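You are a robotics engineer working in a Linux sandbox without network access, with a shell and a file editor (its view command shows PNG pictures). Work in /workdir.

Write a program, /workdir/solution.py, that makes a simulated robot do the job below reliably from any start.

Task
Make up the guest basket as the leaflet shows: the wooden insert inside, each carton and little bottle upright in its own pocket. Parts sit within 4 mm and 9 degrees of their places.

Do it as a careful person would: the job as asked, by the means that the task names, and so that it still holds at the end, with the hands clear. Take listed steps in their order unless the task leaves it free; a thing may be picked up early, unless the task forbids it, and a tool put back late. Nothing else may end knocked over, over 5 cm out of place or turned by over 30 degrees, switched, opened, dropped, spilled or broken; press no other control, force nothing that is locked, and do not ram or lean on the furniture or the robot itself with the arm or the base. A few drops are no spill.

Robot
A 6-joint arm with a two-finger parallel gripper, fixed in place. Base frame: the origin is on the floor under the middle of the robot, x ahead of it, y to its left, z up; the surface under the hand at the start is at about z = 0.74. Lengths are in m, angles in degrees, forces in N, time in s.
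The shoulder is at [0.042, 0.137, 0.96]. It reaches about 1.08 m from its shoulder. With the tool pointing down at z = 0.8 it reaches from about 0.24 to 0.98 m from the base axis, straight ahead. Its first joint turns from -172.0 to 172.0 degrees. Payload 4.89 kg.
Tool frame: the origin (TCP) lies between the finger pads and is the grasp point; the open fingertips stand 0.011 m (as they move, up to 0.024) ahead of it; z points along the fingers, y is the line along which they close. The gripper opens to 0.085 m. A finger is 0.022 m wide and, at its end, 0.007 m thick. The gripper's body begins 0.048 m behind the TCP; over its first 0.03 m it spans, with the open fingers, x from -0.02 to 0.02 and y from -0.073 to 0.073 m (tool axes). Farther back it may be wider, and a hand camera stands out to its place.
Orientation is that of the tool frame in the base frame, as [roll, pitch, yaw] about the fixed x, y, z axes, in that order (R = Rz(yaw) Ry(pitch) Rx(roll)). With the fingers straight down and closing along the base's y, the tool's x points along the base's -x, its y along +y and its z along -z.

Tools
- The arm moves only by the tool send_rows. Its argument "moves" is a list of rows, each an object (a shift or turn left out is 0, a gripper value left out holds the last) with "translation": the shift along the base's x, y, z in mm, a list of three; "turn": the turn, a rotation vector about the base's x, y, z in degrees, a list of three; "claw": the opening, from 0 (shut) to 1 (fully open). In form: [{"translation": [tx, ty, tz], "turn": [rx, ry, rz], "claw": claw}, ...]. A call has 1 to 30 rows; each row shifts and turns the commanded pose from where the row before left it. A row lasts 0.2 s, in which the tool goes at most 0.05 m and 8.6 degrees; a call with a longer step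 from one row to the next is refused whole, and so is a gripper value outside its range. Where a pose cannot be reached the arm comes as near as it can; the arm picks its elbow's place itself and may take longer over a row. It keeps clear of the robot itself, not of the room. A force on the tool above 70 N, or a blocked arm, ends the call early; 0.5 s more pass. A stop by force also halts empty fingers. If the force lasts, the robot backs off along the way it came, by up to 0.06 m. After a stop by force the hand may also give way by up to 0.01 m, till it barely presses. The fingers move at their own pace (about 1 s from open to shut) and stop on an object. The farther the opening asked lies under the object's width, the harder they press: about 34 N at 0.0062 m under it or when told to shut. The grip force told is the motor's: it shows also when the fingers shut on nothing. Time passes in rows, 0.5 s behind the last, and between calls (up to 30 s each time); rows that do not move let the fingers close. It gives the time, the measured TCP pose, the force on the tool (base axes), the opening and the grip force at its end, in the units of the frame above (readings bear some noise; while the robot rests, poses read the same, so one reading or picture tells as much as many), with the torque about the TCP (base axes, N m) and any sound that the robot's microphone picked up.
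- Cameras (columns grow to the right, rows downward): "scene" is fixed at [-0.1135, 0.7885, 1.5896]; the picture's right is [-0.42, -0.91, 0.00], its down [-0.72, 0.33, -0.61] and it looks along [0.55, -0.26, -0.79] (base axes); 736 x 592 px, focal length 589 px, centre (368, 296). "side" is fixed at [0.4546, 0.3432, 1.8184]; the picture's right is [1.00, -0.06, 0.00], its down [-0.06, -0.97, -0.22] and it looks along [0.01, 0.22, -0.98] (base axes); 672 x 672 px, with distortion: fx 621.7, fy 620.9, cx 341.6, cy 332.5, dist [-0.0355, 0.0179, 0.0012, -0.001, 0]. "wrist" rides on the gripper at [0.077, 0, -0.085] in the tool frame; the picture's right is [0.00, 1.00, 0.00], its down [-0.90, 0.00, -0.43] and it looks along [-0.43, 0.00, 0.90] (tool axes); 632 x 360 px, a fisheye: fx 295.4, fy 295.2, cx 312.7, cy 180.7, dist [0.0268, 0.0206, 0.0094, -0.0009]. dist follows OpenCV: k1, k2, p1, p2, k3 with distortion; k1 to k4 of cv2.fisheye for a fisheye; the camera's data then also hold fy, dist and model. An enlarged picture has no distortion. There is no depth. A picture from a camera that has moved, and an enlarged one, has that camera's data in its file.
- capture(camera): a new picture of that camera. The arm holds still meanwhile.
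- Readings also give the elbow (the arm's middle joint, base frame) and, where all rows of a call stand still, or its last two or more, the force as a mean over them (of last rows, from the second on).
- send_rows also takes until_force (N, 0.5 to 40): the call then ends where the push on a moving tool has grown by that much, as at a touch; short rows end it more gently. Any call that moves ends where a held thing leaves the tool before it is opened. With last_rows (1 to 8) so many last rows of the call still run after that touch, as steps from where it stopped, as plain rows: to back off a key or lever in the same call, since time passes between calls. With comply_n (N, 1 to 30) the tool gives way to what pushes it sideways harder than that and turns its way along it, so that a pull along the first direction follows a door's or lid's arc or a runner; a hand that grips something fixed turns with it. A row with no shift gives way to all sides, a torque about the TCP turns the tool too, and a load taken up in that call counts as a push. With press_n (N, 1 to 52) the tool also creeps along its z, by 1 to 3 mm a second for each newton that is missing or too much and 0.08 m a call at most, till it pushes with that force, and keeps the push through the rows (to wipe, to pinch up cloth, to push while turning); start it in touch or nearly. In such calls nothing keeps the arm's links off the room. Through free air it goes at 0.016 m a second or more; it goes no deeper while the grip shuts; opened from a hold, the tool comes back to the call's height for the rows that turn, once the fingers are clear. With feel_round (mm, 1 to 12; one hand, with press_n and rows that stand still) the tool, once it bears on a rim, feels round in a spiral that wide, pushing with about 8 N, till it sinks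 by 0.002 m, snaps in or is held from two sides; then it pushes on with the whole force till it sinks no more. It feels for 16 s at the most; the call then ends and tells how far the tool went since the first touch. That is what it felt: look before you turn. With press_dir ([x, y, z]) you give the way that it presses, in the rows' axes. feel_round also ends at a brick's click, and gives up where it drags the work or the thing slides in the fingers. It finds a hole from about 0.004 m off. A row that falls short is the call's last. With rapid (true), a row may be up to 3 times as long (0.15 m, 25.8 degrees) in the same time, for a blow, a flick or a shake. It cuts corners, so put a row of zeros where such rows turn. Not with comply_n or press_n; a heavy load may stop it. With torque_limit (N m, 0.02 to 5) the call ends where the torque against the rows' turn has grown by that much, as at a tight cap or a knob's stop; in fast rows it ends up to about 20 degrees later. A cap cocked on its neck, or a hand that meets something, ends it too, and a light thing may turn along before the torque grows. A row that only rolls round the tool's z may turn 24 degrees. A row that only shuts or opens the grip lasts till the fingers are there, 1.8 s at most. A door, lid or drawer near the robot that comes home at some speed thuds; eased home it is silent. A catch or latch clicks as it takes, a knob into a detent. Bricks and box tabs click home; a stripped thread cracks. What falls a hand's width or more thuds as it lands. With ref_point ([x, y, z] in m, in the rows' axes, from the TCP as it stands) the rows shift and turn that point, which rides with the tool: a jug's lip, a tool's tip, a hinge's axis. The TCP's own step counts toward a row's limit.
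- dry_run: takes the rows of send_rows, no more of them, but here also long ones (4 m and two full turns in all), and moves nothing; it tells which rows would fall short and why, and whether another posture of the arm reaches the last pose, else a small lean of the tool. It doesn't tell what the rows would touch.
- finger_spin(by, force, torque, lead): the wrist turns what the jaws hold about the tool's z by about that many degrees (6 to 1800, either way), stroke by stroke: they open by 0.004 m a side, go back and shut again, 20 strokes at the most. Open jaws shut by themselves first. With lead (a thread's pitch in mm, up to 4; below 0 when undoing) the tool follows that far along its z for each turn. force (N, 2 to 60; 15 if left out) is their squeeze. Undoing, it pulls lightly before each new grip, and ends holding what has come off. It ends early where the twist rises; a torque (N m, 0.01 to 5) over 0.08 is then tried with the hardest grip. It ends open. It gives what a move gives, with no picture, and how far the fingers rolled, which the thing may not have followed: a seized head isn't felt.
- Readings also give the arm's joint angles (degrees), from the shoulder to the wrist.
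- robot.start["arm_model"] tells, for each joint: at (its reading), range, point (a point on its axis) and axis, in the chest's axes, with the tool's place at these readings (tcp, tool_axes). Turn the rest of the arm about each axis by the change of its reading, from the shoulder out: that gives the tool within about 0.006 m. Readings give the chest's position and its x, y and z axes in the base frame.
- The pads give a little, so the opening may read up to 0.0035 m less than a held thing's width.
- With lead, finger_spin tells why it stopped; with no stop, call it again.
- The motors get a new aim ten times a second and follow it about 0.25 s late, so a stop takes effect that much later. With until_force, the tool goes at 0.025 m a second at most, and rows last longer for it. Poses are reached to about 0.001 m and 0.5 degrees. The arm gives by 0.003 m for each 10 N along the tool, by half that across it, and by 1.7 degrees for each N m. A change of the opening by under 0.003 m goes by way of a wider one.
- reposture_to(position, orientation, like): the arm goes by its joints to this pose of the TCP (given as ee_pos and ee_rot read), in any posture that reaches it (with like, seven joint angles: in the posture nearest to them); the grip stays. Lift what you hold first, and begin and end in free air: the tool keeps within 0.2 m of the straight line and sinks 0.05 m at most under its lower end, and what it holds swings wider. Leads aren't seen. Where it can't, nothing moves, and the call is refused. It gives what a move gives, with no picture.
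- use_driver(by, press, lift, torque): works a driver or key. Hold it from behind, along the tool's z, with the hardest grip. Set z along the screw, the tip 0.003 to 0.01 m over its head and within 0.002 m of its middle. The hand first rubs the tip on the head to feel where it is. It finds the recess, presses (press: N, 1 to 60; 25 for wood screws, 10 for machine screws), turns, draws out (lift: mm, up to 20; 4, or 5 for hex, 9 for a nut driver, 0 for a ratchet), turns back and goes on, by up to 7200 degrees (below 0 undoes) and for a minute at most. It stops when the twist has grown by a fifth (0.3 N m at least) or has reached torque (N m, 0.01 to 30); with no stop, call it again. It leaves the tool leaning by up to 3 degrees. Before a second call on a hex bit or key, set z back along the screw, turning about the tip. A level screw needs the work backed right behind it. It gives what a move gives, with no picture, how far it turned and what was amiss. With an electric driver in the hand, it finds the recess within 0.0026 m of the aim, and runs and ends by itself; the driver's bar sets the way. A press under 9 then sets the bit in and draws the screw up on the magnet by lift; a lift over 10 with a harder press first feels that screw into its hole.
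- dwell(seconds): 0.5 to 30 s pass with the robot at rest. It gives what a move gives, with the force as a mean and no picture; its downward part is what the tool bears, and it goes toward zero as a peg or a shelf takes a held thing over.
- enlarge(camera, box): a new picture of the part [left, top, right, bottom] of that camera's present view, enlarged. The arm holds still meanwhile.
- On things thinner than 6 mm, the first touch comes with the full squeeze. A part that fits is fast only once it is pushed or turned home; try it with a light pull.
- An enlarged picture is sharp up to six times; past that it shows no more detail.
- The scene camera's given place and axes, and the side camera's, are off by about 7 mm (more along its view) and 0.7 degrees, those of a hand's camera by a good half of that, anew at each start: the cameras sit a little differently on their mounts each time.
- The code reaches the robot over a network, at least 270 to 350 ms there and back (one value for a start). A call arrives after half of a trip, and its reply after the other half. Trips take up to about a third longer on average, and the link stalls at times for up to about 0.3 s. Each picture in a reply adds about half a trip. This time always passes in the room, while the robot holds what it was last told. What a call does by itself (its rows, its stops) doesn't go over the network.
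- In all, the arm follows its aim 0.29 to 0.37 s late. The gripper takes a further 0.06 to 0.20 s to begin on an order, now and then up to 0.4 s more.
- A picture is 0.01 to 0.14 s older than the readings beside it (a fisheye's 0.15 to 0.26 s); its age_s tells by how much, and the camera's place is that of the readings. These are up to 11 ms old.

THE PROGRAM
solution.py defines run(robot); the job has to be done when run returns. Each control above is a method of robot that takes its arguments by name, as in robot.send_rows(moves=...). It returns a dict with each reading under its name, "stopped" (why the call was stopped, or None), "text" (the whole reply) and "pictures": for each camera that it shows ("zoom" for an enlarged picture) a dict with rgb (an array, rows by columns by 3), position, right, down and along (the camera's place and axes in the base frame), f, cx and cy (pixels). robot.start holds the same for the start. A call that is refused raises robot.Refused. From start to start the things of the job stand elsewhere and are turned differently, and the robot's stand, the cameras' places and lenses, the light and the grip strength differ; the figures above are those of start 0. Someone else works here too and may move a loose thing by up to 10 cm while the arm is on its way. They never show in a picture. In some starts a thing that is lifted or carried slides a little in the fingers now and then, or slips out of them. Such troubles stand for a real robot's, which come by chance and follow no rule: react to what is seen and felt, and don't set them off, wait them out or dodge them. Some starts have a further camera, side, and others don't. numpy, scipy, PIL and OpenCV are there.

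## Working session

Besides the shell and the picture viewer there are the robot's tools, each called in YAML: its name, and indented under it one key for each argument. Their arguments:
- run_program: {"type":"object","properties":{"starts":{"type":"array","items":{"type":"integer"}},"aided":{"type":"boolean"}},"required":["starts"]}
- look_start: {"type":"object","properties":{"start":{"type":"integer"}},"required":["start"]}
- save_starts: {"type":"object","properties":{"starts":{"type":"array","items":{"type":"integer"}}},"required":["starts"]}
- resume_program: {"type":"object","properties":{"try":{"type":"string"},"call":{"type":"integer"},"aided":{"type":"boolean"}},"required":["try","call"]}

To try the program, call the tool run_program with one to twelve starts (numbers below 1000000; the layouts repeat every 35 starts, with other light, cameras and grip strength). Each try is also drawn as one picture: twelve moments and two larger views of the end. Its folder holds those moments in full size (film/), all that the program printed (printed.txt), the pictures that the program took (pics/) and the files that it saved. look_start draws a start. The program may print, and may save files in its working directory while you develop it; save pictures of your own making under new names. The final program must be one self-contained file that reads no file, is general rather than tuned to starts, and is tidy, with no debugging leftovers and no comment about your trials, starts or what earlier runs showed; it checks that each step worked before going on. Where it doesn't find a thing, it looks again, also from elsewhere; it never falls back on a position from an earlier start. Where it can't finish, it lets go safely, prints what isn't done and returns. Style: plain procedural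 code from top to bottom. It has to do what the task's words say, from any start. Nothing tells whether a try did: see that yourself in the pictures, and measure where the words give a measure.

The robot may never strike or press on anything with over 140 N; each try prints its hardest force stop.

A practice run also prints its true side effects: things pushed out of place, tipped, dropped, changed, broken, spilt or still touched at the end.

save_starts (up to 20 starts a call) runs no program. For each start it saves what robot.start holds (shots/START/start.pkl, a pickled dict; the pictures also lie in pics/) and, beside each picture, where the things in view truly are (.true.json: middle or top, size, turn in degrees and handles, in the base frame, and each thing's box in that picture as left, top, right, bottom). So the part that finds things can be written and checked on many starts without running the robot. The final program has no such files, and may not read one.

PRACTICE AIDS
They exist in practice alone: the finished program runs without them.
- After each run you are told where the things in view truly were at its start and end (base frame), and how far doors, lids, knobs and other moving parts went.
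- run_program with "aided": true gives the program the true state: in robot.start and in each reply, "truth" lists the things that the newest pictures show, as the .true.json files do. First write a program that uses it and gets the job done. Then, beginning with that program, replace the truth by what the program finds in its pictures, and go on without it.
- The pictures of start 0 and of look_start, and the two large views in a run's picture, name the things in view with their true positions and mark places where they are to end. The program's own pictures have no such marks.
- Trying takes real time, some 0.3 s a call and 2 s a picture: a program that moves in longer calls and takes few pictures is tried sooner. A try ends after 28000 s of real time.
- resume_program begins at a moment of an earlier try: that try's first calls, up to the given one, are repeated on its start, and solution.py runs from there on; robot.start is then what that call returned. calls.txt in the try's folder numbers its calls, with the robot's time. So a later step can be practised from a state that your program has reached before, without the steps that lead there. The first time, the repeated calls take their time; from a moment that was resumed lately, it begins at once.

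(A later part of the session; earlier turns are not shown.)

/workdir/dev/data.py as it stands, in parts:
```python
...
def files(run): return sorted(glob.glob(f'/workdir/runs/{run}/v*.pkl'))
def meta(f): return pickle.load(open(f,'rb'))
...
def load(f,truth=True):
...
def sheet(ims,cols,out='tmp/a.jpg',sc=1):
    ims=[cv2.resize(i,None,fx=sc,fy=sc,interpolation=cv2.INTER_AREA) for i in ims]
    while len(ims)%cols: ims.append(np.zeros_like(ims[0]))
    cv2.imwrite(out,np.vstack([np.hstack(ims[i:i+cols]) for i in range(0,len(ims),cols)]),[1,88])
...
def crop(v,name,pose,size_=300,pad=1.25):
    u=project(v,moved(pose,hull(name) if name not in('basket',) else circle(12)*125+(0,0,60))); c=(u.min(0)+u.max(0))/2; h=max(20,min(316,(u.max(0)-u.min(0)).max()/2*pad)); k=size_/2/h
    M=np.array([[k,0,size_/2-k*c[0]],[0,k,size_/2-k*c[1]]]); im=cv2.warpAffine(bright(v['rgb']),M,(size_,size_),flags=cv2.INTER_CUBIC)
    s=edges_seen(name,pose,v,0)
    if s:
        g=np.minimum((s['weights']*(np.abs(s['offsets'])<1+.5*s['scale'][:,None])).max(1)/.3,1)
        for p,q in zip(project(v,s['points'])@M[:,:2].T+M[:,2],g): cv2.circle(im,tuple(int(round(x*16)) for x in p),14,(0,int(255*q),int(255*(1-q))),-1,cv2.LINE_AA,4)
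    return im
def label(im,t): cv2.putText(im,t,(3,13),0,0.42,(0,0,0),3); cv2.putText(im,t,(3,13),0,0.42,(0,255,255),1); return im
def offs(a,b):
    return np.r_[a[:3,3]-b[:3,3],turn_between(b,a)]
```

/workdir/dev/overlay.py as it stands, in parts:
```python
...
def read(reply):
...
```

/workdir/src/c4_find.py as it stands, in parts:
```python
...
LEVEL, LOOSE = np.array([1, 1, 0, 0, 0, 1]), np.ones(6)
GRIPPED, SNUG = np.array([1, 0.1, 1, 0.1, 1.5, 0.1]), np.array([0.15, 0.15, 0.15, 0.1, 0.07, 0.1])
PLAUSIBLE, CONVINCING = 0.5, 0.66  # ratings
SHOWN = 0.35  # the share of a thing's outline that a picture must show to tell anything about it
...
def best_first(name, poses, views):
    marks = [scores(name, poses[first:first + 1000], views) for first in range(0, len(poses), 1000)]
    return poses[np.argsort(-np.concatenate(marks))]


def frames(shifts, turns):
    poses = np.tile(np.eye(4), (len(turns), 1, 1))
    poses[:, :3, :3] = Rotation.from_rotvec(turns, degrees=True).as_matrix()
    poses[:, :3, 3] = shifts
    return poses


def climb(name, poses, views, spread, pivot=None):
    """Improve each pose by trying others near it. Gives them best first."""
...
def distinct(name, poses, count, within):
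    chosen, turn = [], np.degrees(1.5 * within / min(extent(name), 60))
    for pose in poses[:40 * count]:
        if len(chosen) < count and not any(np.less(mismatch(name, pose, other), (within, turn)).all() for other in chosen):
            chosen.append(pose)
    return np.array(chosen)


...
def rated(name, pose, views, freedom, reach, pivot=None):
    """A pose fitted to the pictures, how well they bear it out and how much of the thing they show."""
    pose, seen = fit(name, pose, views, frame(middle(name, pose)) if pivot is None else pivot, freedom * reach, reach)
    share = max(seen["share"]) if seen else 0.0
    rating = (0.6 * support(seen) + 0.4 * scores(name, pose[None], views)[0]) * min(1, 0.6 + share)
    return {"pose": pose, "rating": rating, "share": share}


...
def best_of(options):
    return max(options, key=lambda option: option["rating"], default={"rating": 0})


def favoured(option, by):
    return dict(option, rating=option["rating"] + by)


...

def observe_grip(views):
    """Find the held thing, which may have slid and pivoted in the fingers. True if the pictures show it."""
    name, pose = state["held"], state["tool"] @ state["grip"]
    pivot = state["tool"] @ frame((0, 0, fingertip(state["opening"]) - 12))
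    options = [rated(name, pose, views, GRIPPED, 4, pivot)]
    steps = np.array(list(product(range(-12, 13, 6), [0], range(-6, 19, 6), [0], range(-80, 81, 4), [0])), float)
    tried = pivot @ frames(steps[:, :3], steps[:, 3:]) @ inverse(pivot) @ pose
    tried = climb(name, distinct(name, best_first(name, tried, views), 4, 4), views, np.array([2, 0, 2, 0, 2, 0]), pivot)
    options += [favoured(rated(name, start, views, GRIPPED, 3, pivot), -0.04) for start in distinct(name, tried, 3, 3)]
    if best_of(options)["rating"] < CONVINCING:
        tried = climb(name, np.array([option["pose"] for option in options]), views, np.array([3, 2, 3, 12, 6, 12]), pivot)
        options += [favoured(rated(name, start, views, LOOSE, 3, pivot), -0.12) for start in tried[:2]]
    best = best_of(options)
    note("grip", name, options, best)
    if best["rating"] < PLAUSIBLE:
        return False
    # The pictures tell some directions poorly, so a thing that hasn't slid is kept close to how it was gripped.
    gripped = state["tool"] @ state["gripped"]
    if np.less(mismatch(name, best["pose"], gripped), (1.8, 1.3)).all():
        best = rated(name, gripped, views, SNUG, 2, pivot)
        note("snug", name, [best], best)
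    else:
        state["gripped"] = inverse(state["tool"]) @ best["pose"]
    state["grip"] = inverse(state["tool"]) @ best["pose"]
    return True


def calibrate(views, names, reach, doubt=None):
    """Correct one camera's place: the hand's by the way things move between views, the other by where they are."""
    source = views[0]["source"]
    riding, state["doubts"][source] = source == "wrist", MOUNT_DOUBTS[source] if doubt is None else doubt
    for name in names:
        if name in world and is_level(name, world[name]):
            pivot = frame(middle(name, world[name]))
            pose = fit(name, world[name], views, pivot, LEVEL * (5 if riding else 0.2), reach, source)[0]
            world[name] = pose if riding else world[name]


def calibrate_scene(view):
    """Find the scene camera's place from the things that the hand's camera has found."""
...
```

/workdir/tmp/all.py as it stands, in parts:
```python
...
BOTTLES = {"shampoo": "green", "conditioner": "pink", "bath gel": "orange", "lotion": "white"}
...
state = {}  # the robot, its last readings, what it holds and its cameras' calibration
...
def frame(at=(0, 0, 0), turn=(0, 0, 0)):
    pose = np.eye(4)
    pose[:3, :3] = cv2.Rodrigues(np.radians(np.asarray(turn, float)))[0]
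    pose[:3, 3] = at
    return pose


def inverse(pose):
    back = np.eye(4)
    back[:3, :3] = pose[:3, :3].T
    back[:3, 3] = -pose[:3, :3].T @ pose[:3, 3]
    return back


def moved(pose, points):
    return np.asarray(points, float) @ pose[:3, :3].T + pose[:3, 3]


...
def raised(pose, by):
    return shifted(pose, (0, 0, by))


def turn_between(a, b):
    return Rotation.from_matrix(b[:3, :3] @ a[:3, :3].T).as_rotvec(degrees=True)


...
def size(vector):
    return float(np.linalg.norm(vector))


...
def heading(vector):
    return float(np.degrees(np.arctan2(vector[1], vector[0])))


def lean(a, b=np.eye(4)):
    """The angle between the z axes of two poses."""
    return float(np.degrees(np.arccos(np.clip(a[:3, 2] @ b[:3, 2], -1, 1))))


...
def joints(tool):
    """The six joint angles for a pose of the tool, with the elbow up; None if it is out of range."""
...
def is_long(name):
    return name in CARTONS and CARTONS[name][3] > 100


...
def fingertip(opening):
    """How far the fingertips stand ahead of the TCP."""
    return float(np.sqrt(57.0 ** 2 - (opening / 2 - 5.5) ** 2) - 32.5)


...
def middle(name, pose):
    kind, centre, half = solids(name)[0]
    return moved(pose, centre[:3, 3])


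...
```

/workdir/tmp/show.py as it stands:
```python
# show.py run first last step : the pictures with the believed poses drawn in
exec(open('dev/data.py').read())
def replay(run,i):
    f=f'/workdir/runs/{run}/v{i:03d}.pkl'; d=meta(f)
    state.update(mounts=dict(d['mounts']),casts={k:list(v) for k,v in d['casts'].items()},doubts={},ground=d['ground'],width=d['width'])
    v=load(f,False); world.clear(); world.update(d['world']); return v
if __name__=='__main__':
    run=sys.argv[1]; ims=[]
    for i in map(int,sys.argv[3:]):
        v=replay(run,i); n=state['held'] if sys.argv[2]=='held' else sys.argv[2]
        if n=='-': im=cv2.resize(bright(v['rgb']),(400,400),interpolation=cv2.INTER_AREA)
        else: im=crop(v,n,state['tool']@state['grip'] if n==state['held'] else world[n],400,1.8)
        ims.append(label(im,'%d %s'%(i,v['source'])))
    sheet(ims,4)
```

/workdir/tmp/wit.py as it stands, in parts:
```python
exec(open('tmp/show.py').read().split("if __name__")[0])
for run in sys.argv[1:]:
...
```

```bash
cd /workdir && ls runs/020_start45 | grep -v '^v[0-9]' ; head -c 600 runs/020_start45/calls.txt; cat > tmp/digest.sh <<'E'
#!/bin/bash
for r in "$@"; do echo "== $r $(grep -h gauge runs/$r/log.txt | grep -v observe | head -1 | cut -d']' -f2- | sed 's/  */ /g' | cut -c1-50) misses: $(awk '/ plan [a-z]/{n=$0; sub(/.*plan /,"",n); n=substr(n,1,4)} / down /{if($0 !~ /True/ || $(NF-1)+0>3 || $(NF-2)+0>3) printf "%s ", n}' runs/$r/log.txt)"; grep -E '!!|<<<<<|STOP|HEARD|NONE|False opening|<search|<notice|Error' runs/$r/log.txt | grep -v 'take_stock' | grep -v 'STOP the push' | grep -v 'MOVED comb \[ *-\?[0-4]\. *-\?[0-4]\. ' | grep -v 'HEARD thud' | grep -v 'STOP stopped in row.*left the tool' | grep -v 'TRAVEL failed in lower' | sed 's/  */ /g' | cut -c1-140; done
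E
tmp/digest.sh $(ls runs | grep ^020)
```

```text
calls.txt
film
film.png
log.txt
pics
printed.txt
solution.py
1 0.2 s enlarge
2 4.6 s send_rows
3 4.9 s enlarge
4 8.3 s send_rows
5 8.6 s enlarge
6 12.6 s send_rows
7 12.9 s enlarge
8 16.7 s send_rows
9 17.0 s enlarge
10 20.2 s send_rows
11 20.5 s enlarge
12 23.5 s send_rows
13 23.8 s enlarge
14 42.3 s send_rows
15 42.6 s enlarge
16 43.1 s enlarge
17 47.6 s send_rows
18 47.9 s enlarge
19 48.4 s enlarge
20 51.6 s send_rows
21 53.1 s send_rows
22 55.1 s send_rows
23 56.2 s send_rows
24 59.2 s send_rows
25 59.5 s enlarge
26 63.0 s send_rows
27 63.3 s enlarge
28 63.9 s enlarge
29 69.5 s send_rows
30 69.8 s enlarge
31 70.3 s enlarge
32 74.8 s send_rows
33 75.== 020_start0  gauge [ 0.9 -0.3 0.2] [0. 0.1 0. ] (0.99699263310 misses: show 
[392.3 194 55] !! MOVED dental kit [24. 96. 0.] tilt 90 hand at [-33.7 63.2 49.7]
[392.3 196 55] observe dental kit r 0.01 sh 1.00 change 0.7mm 3.6deg err [-23.6 -95.1 0.4] tilt 90.0/90 <<<<< <take #88
[392.3 196 55] take dental kit False opening 48.8
[401.9 201 58] observe dental kit r 0.93 sh 1.00 err [-0.3 0.3 0.4] tilt 90.0/90 <search #91
== 020_start17  gauge [ 0.7 -0.5 0.2] [0.1 0.1 0. ] (0.3741321103 misses: dent 
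[376.6 195 56] !! SLID dental kit [2.5 0.4 2. ]
[400.4 210 64] plan comb STOP [558.2 338.5 747.9] cost 15.6 tilt 0 w 30.7 43.7 at [ 0. 17.6 169.7] back [ 0. 0. 30.]
[475.6 243 71] !! SLID comb [2.7 0.2 3.6]
== 020_start19  gauge [ 1.1 -0.1 0. ] [0. 0.1 0. ] (1.03571588901 misses: dent dent 
[259.8 135 48] plan soap STOP [557.8 615.8 740. ] cost 10.5 tilt 45 w 54.7 67.7 at [ 0. -8. 37.8] back [ 0. 0. 30.]
[469.4 242 72] observe conditioner r 0.50 sh 0.71 change 0.3mm 0.0deg err [ 0.1 -0.1 0.5] tilt 0.0/0 <notice_changes #107
[469.4 242 72] observe bath gel r 0.45 sh 0.71 change 0.5mm 0.0deg err [ 0.5 -0.2 0.5] tilt 0.0/0 <notice_changes #107
[469.4 242 73] observe lotion r 0.34 sh 0.69 change 0.4mm 0.0deg err [-0.1 0.1 0.5] tilt 0.0/0 <notice_changes #107
== 020_start33  gauge [0.8 0.4 0.5] [0. 0.4 0. ] (0.4552751948463 misses: 
[267.6 135 46] plan soap STOP [728. 303.2 740. ] cost 5.8 tilt 15 w 53.7 66.7 at [ 0. -2.9 52.8] back [ 0. 0. 30.]
== 020_start45  gauge [0.3 0.5 0.4] [0. 0.3 0. ] (1.4146955690949 misses: loti 
[ 55.1 22 16] !! DROPPED insert [300.6 703.6 839.8]
[ 55.1 22 16] !! MOVED insert [-2. 4. 0.] tilt 0 hand at [-6.4 9.6 66.8]
[ 55.1 22 16] take insert False opening 0.0
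[ 56.2 23 16] !! TRAVEL failed in look [ 296.7 691.6 1087.2]
[ 63.0 28 18] observe insert r 0.88 sh 1.00 err [-0.2 -0.3 0. ] tilt 0.0/0 <search #13
[ 74.8 32 19] !! MOVED insert [ 19. -73. 0.] tilt 0 hand at [-6.6 9.2 67.4]
[ 74.8 34 20] observe insert r 0.11 sh 0.82 change 3.7mm 0.4deg err [-20.4 76. 0. ] tilt 0.0/0 <<<<< <take #17
[ 74.8 34 20] take insert False opening 32.1
[ 84.2 39 22] observe insert r 0.87 sh 0.97 err [-0.6 0. 0. ] tilt 0.0/0 <search #20
[170.4 85 30] grip shampoo r 0.63 sh 0.68 (0.63) change 3.6mm 4.7deg err [-0.1 2.4 -2.1] tilt 4.7/0 <<<<< <measure_held #42
[179.2 91 32] grip shampoo r 0.81 sh 0.66 (0.81) change 0.8mm 0.1deg err [ 0.5 1.7 -2. ] tilt 0.2/0 <<<<< <measure_held #46
[273.6 141 41] grip bath gel r 0.65 sh 0.56 (0.65) change 1.7mm 3.4deg err [ 0.2 0.3 -1.3] tilt 3.2/0 <<<<< <measure_held #68
[308.6 161 44] grip lotion r 0.69 sh 0.57 (0.68) change 5.2mm 4.3deg err [-1.6 -2.7 3.8] tilt 4.0/0 <<<<< <measure_held #76
[316.2 165 45] grip lotion r 0.57 sh 0.57 (0.51) change 0.2mm 0.1deg err [-2.3 -3.2 4.4] tilt 0.4/4 <<<<< <measure_held #78
[316.2 165 45] snug lotion r 0.62 sh 0.57 change 0.1mm 0.0deg err [-2.2 -3.2 4.3] tilt 0.3/4 <<<<< <measure_held #78
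[324.6 170 46] grip lotion r 0.56 sh 0.66 (0.51) change 8.5mm 5.5deg err [ 1. 1.9 -2.9] tilt 5.4/4 <<<<< <measure_held #80
[329.0 173 47] grip lotion r 0.69 sh 0.66 (0.69) change 0.8mm 0.6deg err [ 0.3 1.8 -1.8] tilt 0.3/1 <<<<< <measure_held #82
[329.0 173 47] snug lotion r 0.68 sh 0.66 change 0.1mm 0.1deg err [ 0.5 2.1 -2.4] tilt 0.4/1 <<<<< <measure_held #82
[336.2 177 48] grip lotion r 0.60 sh 0.83 (0.52) change 32.2mm 35.6deg err [ 14.6 27.2 -15.4] tilt 34.9/1 <<<<< <measure_held #84
[346.6 183 50] grip lotion r 0.72 sh 0.65 (0.72) change 1.5mm 0.3deg err [ 0.4 1.7 -2.1] tilt 0.2/1 <<<<< <measure_held #88
[353.8 187 51] grip lotion r 0.56 sh 0.72 (0.53) change 27.4mm 50.0deg err [13.5 24.8 1.2] tilt 49.9/1 <<<<< <measure_held #90
[377.1 197 54] grip lotion r 0.61 sh 0.83 (0.52) change 31.9mm 34.0deg err [ 14.9 26.4 -14.6] tilt 33.9/2 <<<<< <measure_held #96
[382.5 200 55] grip lotion r 0.69 sh 0.66 (0.44) change 30.8mm 33.5deg err [-0.8 -0.1 -3.4] tilt 33.4/32 <<<<< <measure_held #98
[387.3 203 56] snug lotion r 0.73 sh 0.66 change 0.1mm 0.0deg err [ 0.3 1.3 -2.8] tilt 0.2/1 <<<<< <measure_held #100
[394.5 207 57] grip lotion r 0.54 sh 0.83 (0.52) change 33.2mm 35.5deg err [ 11.8 29.5 -15.8] tilt 35.3/1 <<<<< <measure_held #102
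[411.7 217 61] grip lotion r 0.59 sh 0.79 (0.48) change 26.9mm 30.7deg err [ 10.1 23.4 -11.3] tilt 30.7/1 <<<<< <measure_held #108
[421.2 223 63] grip lotion r 0.64 sh 0.67 (0.64) change 1.4mm 0.4deg err [-0.4 1.8 -1.9] tilt 0.4/1 <<<<< <measure_held #112
[428.5 227 64] grip lotion r 0.54 sh 0.77 (0.51) change 26.6mm 29.5deg err [ 9.3 23.5 -11.1] tilt 29.5/1 <<<<< <measure_held #114
[445.3 237 67] grip lotion r 0.58 sh 0.78 (0.48) change 31.4mm 54.2deg err [ 9.7 31.1 -2.4] tilt 54.1/1 <<<<< <measure_held #120
[453.1 238 68] !! SLID lotion [-4.9 -0.3 1.4]
[559.7 294 87] grip soap r 0.63 sh 0.61 (0.63) change 6.1mm 5.6deg err [-1. -1.4 -0.3] tilt 5.7/9 <<<<< <measure_held #147
[566.9 298 88] grip soap r 0.74 sh 0.61 (0.74) change 0.2mm 0.5deg err [-0.6 -0.9 0.3] tilt 0.2/4 <<<<< <measure_held #149
[566.9 298 88] snug soap r 0.74 sh 0.61 change 0.2mm 0.0deg err [-0.6 -0.9 0.2] tilt 0.3/4 <<<<< <measure_held #149
[599.6 315 91] !! DROPPED shower cap [541.9 495.4 928.6]
[606.7 320 93] observe shower cap r 0.87 sh 1.00 err [-0.1 0.4 -0.1] tilt 0.0/0 <search #158
[735.1 378 106] !! SLID comb [ 2.9 -0.7 1.5]
== 020_start56  gauge [ 1. -0. 0.8] [0.2 0.5 0. ] (1.386620858860 misses: 
[321.5 159 53] plan shower cap STOP [653.4 529.8 740. ] cost 4.2 tilt 45 w 17.8 30.8 at [-10.9 0. 72.7] back [ 0. 0. 30.]
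[396.9 192 58] !! SLID shower cap [-0.1 0.1 4.3]
[443.5 215 63] !! SLID dental kit [-3.1 0.5 4.3]
[451.1 219 64] !! SLID dental kit [2. 0.1 2.2]
== 020_start58  gauge [-0. 0. -0.1] [-0. -0. 0.] (0.8079733151627 misses: 
[294.0 146 44] !! DROPPED soap [561.8 616. 900.6]
[301.5 151 47] observe soap r 0.90 sh 1.00 err [ 0.1 1.1 -0.1] tilt 0.0/0 <search #67
[370.2 184 57] !! SLID shower cap [1. 0.2 7.4]
[441.0 220 71] plan comb STOP [501. 299.3 747.9] cost 14.7 tilt 15 w 30.7 43.7 at [ 0. 21.4 161.4] back [ 0. 0. 30.]
== 020_start59  gauge [ 1.3 -0. 0.3] [-0.2 0.3 -0. ] (0.635342372 misses: 
[423.9 204 65] plan comb STOP [674.7 412.8 747.9] cost 16.0 tilt 0 w 30.7 43.7 at [ 0. 17.6 169.7] back [ 0. 0. 30.]
== 020_start61  gauge [ 0. -0.1 0.2] [0.3 0.6 0. ] (0.07308880016 misses: 
== 020_start63  gauge [0.5 0.1 0.7] [-0.1 0.3 -0. ] (1.1830044610 misses: comb 
[403.6 204 65] plan comb STOP [ 781.6 -270.9 747.9] cost 16.3 tilt 0 w 30.7 43.7 at [ -0. 17.6 169.7] back [ 0. 0. 30.]
[518.3 257 78] !! MOVED comb [0. 5. 0.] tilt 0 hand at [-19.2 -6.7 123.2]
== 020_start66  gauge [1.4 0.2 0.1] [-0.5 0.1 0. ] (0.55803823616 misses: dent 
[ 53.0 22 16] !! DROPPED insert [564.8 525. 841. ]
[ 53.0 22 16] take insert False opening 0.1
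[ 54.1 23 16] !! TRAVEL failed in look [ 535.7 433.1 1075.4]
[ 61.9 28 19] observe insert r 0.88 sh 1.00 err [ 0.8 -0.4 0. ] tilt 0.0/0 <search #13
[267.4 137 39] !! SLID lotion [ 0.6 -0.3 2.5]
[403.8 206 59] !! SLID dental kit [-4.4 0.5 5.2]
[435.7 228 70] plan comb STOP [776. 174.7 747.9] cost 16.6 tilt 0 w 30.7 43.7 at [ 0. 17.6 169.7] back [ 0. 0. 30.]
[464.8 238 71] !! DROPPED comb [781. 171.1 868.2]
[473.1 243 74] observe comb r 0.94 sh 1.00 err [ 0. 0.3 -0.1] tilt 90.0/90 <search #108
[473.1 243 80] plan comb STOP [776. 174.7 747.9] cost 16.6 tilt 0 w 30.7 43.7 at [ 0. 17.6 169.7] back [ 0. 0. 30.]
[502.9 252 81] !! DROPPED comb [776.8 174.5 796. ]
[502.9 252 81] take comb False opening 0.3
[503.9 253 81] !! TRAVEL failed in look [ 783.6 -14.1 1045.7]
[512.0 258 84] observe comb r 0.92 sh 1.00 err [ 0. -0.7 -0.1] tilt 90.0/90 <search #115
[512.0 258 90] plan comb STOP [776. 174.7 747.9] cost 16.6 tilt 0 w 30.7 43.7 at [ 0. 17.6 169.7] back [ 0. 0. 30.]
[558.2 273 92] !! SLID comb [-0. -0.9 5. ]
== 020_start69  gauge [0.6 0.4 0.1] [ 0.1 0.2 -0. ] (0.4821315214 misses: 
[462.9 225 68] !! MOVED comb [-5. 4. -1.] tilt 1 hand at [-31.1 -37.7 72.7]
```

```bash
cd /workdir && export OMP_NUM_THREADS=1 OPENBLAS_NUM_THREADS=1 && cat > tmp/q.py <<'E'
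exec(open('tmp/show.py').read().split("if __name__")[0])
run='020_start45'; ims=[]
for i in (41,42,75,76,83,84,89,90):
    v=replay(run,i); n=state['held']; p=state['tool']@meta(files(run)[i])['grip']
    ims.append(label(crop(v,n,p,400,2.2),'%d %s'%(i,v['source'])))
sheet(ims,4)
E
python3 tmp/q.py; grep -B3 -A3 'TRAVEL failed in look' runs/020_start45/log.txt | cut -c1-200
```

```text
[ 55.1  22  16] take insert False opening 0.0
[ 55.1  22  16] next insert True 0.5
[ 56.2  23  16] STOP stopped in row 1: the held thing left the tool; the commanded pose is now the measured one [-0.2, 0.3, -1.0]
[ 56.2  23  16] !! TRAVEL failed in look [ 296.7  691.6 1087.2]
[ 63.0  28  18]    observe insert r 0.88 sh 1.00   err [-0.2 -0.3  0. ] tilt 0.0/0 <search #13
[ 63.0  28  18] next insert True 1.0
[ 63.0  28  19] plan insert home cost 2.1 tilt 0 w 19.0 32.0 at [ 0.  12.  70.4] back [ 0.  0. 30.]
```

View /workdir/tmp/a.jpg

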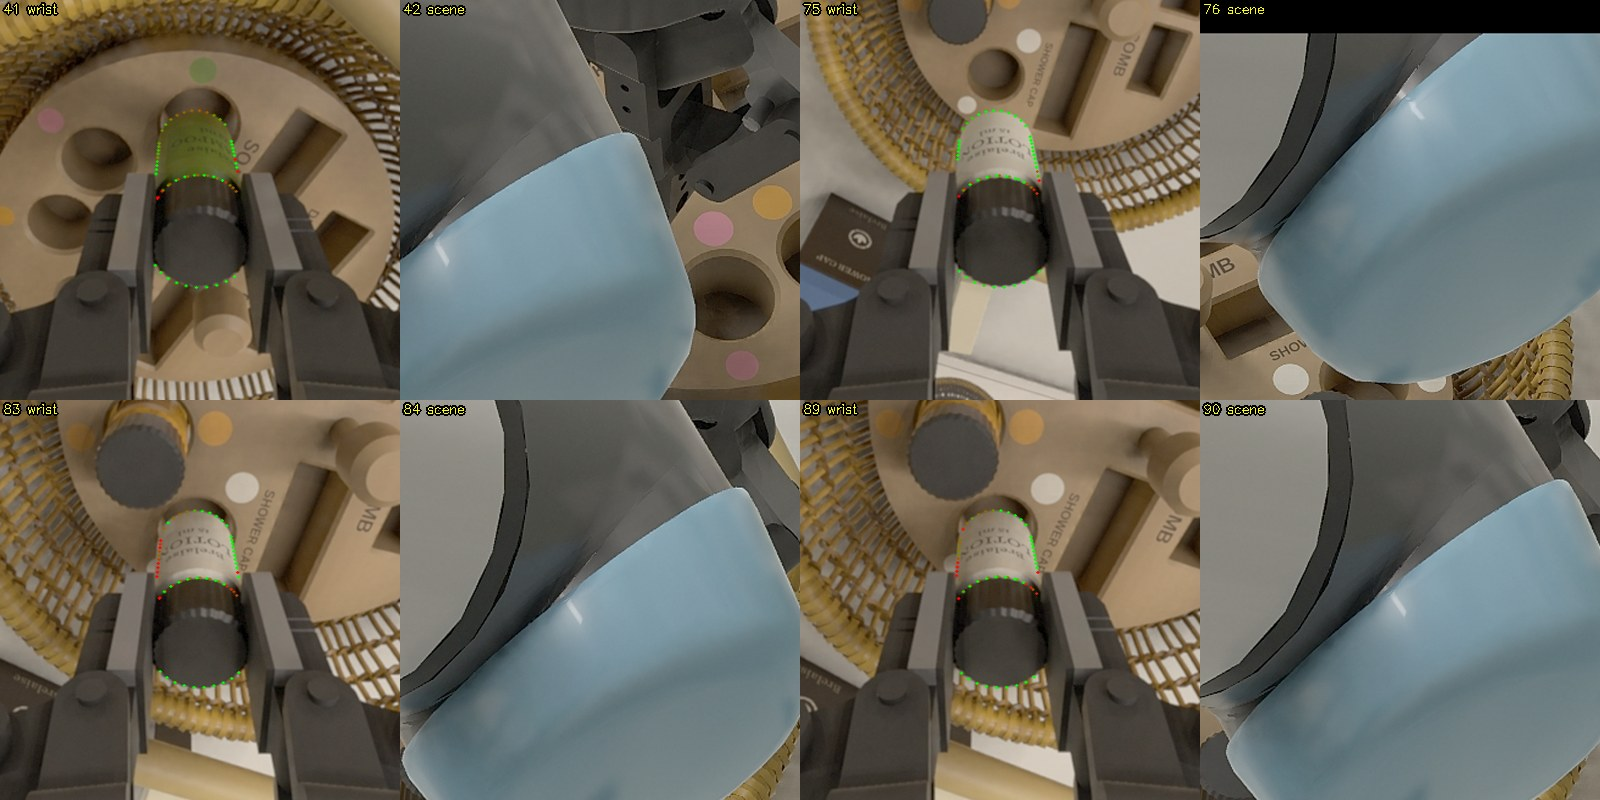

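```bash
cd /workdir && export OMP_NUM_THREADS=1 OPENBLAS_NUM_THREADS=1 && python3 - <<'E'
p='src/c4_find.py'; s=open(p).read()
a=s.index('def observe_grip'); b=s.index('def calibrate(views')
s=s[:a]+'''def observe_grip(views):
    """Find the held thing, which may have slid and pivoted in the fingers. True if the pictures show it.

    The pictures tell some directions poorly, so of the poses that suit them the least changed one counts.
    """
    name, tool = state["held"], state["tool"]
    gripped, pivot = tool @ state["gripped"], tool @ frame((0, 0, fingertip(state["opening"]) - 12))
    pivot = pivot @ frame(turn=(0, heading((-tool[2, 2], -tool[2, 0])), 0))  # its z points down, the way things slide

    def changed(start, freedom):
        option = rated(name, start, views, freedom, 3, pivot)
        change = inverse(pivot) @ option["pose"] @ inverse(gripped) @ pivot
        odds = 0.02 + size(change[:3, 3] / (50, 50, 400)) + size(turn_between(frame(), change)) / 300
        return favoured(option, -min(0.2, odds))

    def tried(*steps):
        steps = np.array(list(product(*steps)), float)
        poses = pivot @ frames(steps[:, :3], steps[:, 3:]) @ inverse(pivot) @ gripped
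        return distinct(name, best_first(name, poses, views), 4, 3)

    options = [rated(name, gripped, views, SNUG, 2, pivot), changed(gripped, SLIDING)]
    options += [changed(start, SLIDING) for start in tried([0], [0], range(0, 15, 2), [0], range(-14, 15), [0])]
    if best_of(options)["rating"] < CONVINCING:
        starts = tried(range(-12, 13, 6), [0], range(-6, 19, 6), [0], range(-80, 81, 4), [0])
        options += [changed(start, GRIPPED) for start in climb(name, starts, views, np.array([2, 0, 2, 0, 2, 0]), pivot)]
    if best_of(options)["rating"] < PLAUSIBLE:
        starts = climb(name, np.array([option["pose"] for option in options]), views, np.array([3, 2, 3, 12, 6, 12]), pivot)
        options += [changed(start, LOOSE) for start in starts[:2]]
    best = best_of(options)
    note("grip", name, options, best)
    if best["rating"] < FAINT:
        return False
    state["grip"] = inverse(tool) @ best["pose"]
    if best is not options[0]:
        state["gripped"] = state["grip"]
    return True


'''+s[b:]
s=s.replace('''GRIPPED, SNUG = np.array([1, 0.1, 1, 0.1, 1.5, 0.1]), np.array([0.15, 0.15, 0.15, 0.1, 0.07, 0.1])
PLAUSIBLE, CONVINCING = 0.5, 0.66  # ratings''','''GRIPPED, SLIDING = np.array([1, 0.1, 1, 0.1, 1.5, 0.1]), np.array([0.1, 0.1, 1, 0.1, 1.5, 0.1])
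SNUG = np.array([0.15, 0.15, 0.15, 0.1, 0.07, 0.1])
FAINT, PLAUSIBLE, CONVINCING = 0.38, 0.5, 0.66  # ratings''')
open(p,'w').write(s)
E
cat > tmp/grip2.py <<'E'
exec(open('tmp/show.py').read().split("if __name__")[0])
import collections
rng=np.random.default_rng(1); R=collections.defaultdict(list); last={}
def note(k,n,o,b): last.update(o=o,b=b)
def cls(n): return 'bottle' if n in BOTTLES else 'long' if is_long(n) else 'insert' if n=='insert' else 'small'
for run in sys.argv[1:]:
    M=[meta(f) for f in files(run)]; seen=collections.Counter()
    for i,d in enumerate(M[:-3]):
        if not('measure_held' in d['tag'][:3] and d['source']=='wrist' and 'look' not in d['tag']): continue
        n=d['held']; t=M[i+1]['truth'].get(n); p=d['tool']@d['grip']
        c=moved(p,(0,0,33)) if n=='insert' else middle(n,p)
        if size(c-np.array(t['centre'])*1000)>1.3 or abs(lean(p)-t['tilt'])>1 or lean(p)>5 or seen[n]>1: continue
        seen[n]+=1; V=[replay(run,i),replay(run,i+1)]; G=d['grip']
        for mode,views in (('both',V),('wrist',V[:1])):
            for slip in (0,1):
                piv=d['tool']@frame((0,0,fingertip(d['opening'])-12)); ang=rng.uniform(-7,7)
                g=inverse(d['tool'])@raised(piv@frame(turn=(0,ang,0))@inverse(piv)@p,rng.uniform(2,7)) if slip else G
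                state.update(grip=g,gripped=g); t0=time.time(); ok=observe_grip(views)
                e=(d['tool']@state['grip']-p)[:3,3]
                R[cls(n),mode,slip].append((size(e[:2]),abs(e[2]),lean(state['grip'],G),last['b'] is last['o'][0],last['b']['rating'],time.time()-t0))
                if size(e[:2])>2.5 or not ok: print('  ',run,i,n,mode,slip,e.round(1),ok,[round(o['rating'],2) for o in last['o']][:7])
pickle.dump(dict(R),open(f'tmp/g_{sys.argv[1]}.pkl','wb'))
E
cat > tmp/grip2s.py <<'E'
import pickle,sys,numpy as np,collections
R=collections.defaultdict(list)
for f in sys.argv[1:]:
    for k,v in pickle.load(open(f'tmp/g_{f}.pkl','rb')).items(): R[k]+=v
for k in sorted(R):
    a=np.array(R[k],float); print(k,len(a),'foot xy %.1f/%.1f/%.1f'%tuple(np.percentile(a[:,0],(50,90,100))),'z %.1f/%.1f'%tuple(np.percentile(a[:,1],(90,100))),'lean %.1f/%.1f'%tuple(np.percentile(a[:,2],(90,100))),'snug %.2f'%a[:,3].mean(),'rmin %.2f t %.1f'%(a[:,4].min(),a[:,5].mean()))
E
(timeout 570 python3 -u tmp/grip2.py 020_start{45,0,17,19,33} & timeout 570 python3 -u tmp/grip2.py 020_start{56,58,59,61,63,66}; wait) | cut -c1-150 | head -30; python3 tmp/grip2s.py 020_start45 020_start56
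```

```text
   020_start45 41 shampoo both 1 [ 1.1  4.1 -0.2] True [np.float64(0.38), np.float64(0.6), np.float64(0.59), np.float64(0.59), np.float64(0.49), np.fl
   020_start45 41 shampoo wrist 1 [1.  4.2 0.2] True [np.float64(0.37), np.float64(0.59), np.float64(0.58), np.float64(0.57), np.float64(0.56), np.flo
   020_start45 175 dental kit wrist 1 [-5.7  6.2  1.4] True [np.float64(0.85), np.float64(0.84), np.float64(0.84), np.float64(0.84), np.float64(0.84),
   020_start58 74 soap wrist 0 [-1.7  2.2  1. ] True [np.float64(0.75), np.float64(0.73), np.float64(0.75), np.float64(0.74), np.float64(0.73), np.flo
   020_start58 74 soap wrist 1 [-1.7  2.1 -2.6] True [np.float64(0.54), np.float64(0.7), np.float64(0.72), np.float64(0.71), np.float64(0.72), np.floa
   020_start0 77 shower cap wrist 1 [-2.6 -2.7  2.9] True [np.float64(0.78), np.float64(0.75), np.float64(0.75), np.float64(0.75), np.float64(0.75), n
   020_start17 77 shower cap both 1 [-2.1  2.1  1.2] True [np.float64(0.8), np.float64(0.77), np.float64(0.77), np.float64(0.76), np.float64(0.77), np
   020_start59 77 shower cap wrist 1 [-4.3  4.   3.2] True [np.float64(0.72), np.float64(0.69), np.float64(0.69), np.float64(0.69), np.float64(0.7), n
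   020_start59 87 dental kit both 1 [-2.  -1.8  0.1] True [np.float64(0.78), np.float64(0.76), np.float64(0.76), np.float64(0.76), np.float64(0.76), n
   020_start19 97 dental kit both 1 [ 2.1 -2.  -0. ] True [np.float64(0.56), np.float64(0.8), np.float64(0.8), np.float64(0.63), np.float64(0.79), np.
('bottle', 'both', 0) 86 foot xy 0.1/0.3/0.5 z 0.2/0.3 lean 0.1/0.2 snug 0.99 rmin 0.54 t 0.3
('bottle', 'both', 1) 86 foot xy 0.2/0.6/4.3 z 1.0/3.6 lean 0.6/5.1 snug 0.06 rmin 0.50 t 0.2
('bottle', 'wrist', 0) 86 foot xy 0.1/0.4/0.7 z 0.2/0.3 lean 0.1/1.0 snug 0.97 rmin 0.51 t 0.1
('bottle', 'wrist', 1) 86 foot xy 0.2/0.6/4.3 z 0.7/1.3 lean 0.6/5.4 snug 0.00 rmin 0.48 t 0.1
('insert', 'both', 0) 19 foot xy 0.3/0.8/1.0 z 0.3/0.4 lean 0.4/0.5 snug 1.00 rmin 0.64 t 0.6
('insert', 'both', 1) 19 foot xy 0.5/0.9/1.0 z 0.8/1.8 lean 0.6/1.4 snug 0.16 rmin 0.60 t 0.5
('insert', 'wrist', 0) 19 foot xy 0.3/0.8/1.0 z 0.3/0.5 lean 0.2/0.3 snug 1.00 rmin 0.59 t 0.3
('insert', 'wrist', 1) 19 foot xy 0.3/0.8/1.0 z 0.4/0.5 lean 0.3/0.9 snug 0.05 rmin 0.57 t 0.3
('long', 'both', 0) 40 foot xy 0.3/0.8/1.4 z 0.3/0.4 lean 0.2/0.4 snug 1.00 rmin 0.76 t 0.3
('long', 'both', 1) 40 foot xy 0.5/1.3/2.9 z 0.4/0.6 lean 0.4/1.1 snug 0.07 rmin 0.72 t 0.3
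('long', 'wrist', 0) 40 foot xy 0.3/0.9/1.4 z 0.3/0.4 lean 0.2/0.4 snug 1.00 rmin 0.72 t 0.1
('long', 'wrist', 1) 40 foot xy 1.1/1.7/8.4 z 0.4/1.4 lean 0.8/3.6 snug 0.03 rmin 0.68 t 0.1
('small', 'both', 0) 39 foot xy 0.2/0.4/1.4 z 0.2/0.3 lean 0.2/0.9 snug 1.00 rmin 0.70 t 0.3
('small', 'both', 1) 39 foot xy 0.3/0.9/3.0 z 1.9/2.6 lean 1.4/1.6 snug 0.15 rmin 0.64 t 0.3
('small', 'wrist', 0) 39 foot xy 0.2/0.5/2.8 z 0.2/1.0 lean 0.4/3.1 snug 0.92 rmin 0.64 t 0.1
('small', 'wrist', 1) 39 foot xy 0.4/1.1/5.8 z 1.0/3.2 lean 0.7/4.1 snug 0.10 rmin 0.59 t 0.1
```

```bash
cd /workdir && export OMP_NUM_THREADS=1 OPENBLAS_NUM_THREADS=1 && cat > tmp/ycheck.py <<'E'
exec(open('tmp/show.py').read().split("if __name__")[0])
for run in sys.argv[1:]:
    M=[meta(f) for f in files(run)]; pre=M[7]['mounts']['wrist']; post=M[-1]['mounts']['wrist']; out={0:[],1:[]}; done=set(); ins={0:[],1:[]}
    for i,d in enumerate(M):
        if 'measure_held' in d['tag'][:3] and d['source']=='wrist' and 'look' not in d['tag'] and d['held'] not in done and d['held']!='insert':
            n=d['held']; done.add(n); v=replay(run,i); p=d['tool']@d['grip']
            for k,m in enumerate((pre,post)):
                state['mounts']['wrist']=m
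                q=rated(n,p,[v],np.array([.1,1,.1,.1,.1,.1]),2,d['tool'])['pose']
                out[k].append((inverse(d['tool'])@q-d['grip'])[1,3])
    e=offs(inverse(pre)@post,np.eye(4))
    print(run,'change',e.round(2),'held y pre %.2f post %.2f sd %.2f'%(np.median(out[0]),np.median(out[1]),np.std(out[1])),'rolls',[round(joints(d['tool'])[5]) for d in M if 'gauge' in d['tag'] and d['source']=='wrist'][:3])
E
timeout 500 python3 -u tmp/ycheck.py $(ls runs | grep ^020)
```

```text
020_start0 change [ 0.93 -0.31  0.21 -0.02 -0.08 -0.01] held y pre -0.67 post 0.05 sd 0.40 rolls [16, -74, -163]
020_start17 change [ 0.72 -0.51  0.24 -0.04 -0.07 -0.01] held y pre -0.52 post 0.04 sd 0.27 rolls [54, -45, -136]
020_start19 change [ 1.07 -0.06  0.05 -0.   -0.1  -0.02] held y pre -0.81 post 0.02 sd 0.52 rolls [20, -81, -165]
020_start33 change [ 0.77  0.38  0.45  0.05 -0.07 -0.  ] held y pre -0.65 post -0.03 sd 0.23 rolls [-163, -76, 22]
020_start45 change [ 0.27  0.47  0.39  0.06 -0.02 -0.01] held y pre 0.23 post 0.38 sd 0.26 rolls [-14, 76, 136]
020_start56 change [ 1.   -0.    0.84  0.02 -0.09 -0.  ] held y pre -0.72 post 0.10 sd 0.45 rolls [-39, 51, 141]
020_start58 change [-0.    0.01 -0.1  -0.    0.   -0.  ] held y pre -0.12 post -0.12 sd 0.33 rolls [86, -12, -108]
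020_start59 change [ 1.28 -0.01  0.3   0.01 -0.11 -0.01] held y pre -0.91 post 0.08 sd 0.56 rolls [-136, -44, 55]
020_start61 change [ 0.04 -0.11  0.19 -0.   -0.   -0.  ] held y pre 0.07 post 0.07 sd 0.21 rolls [52, -53, -142]
020_start63 change [ 0.54  0.13  0.66  0.03 -0.05  0.  ] held y pre -0.46 post -0.04 sd 0.39 rolls [-12, 86, 135]
020_start66 change [ 1.42  0.16  0.05  0.02 -0.13 -0.01] held y pre -0.92 post 0.18 sd 0.57 rolls [-41, 49, 139]
020_start69 change [ 0.58  0.41  0.11  0.04 -0.06 -0.01] held y pre -0.66 post -0.21 sd 0.21 rolls [55, -45, -136]
```

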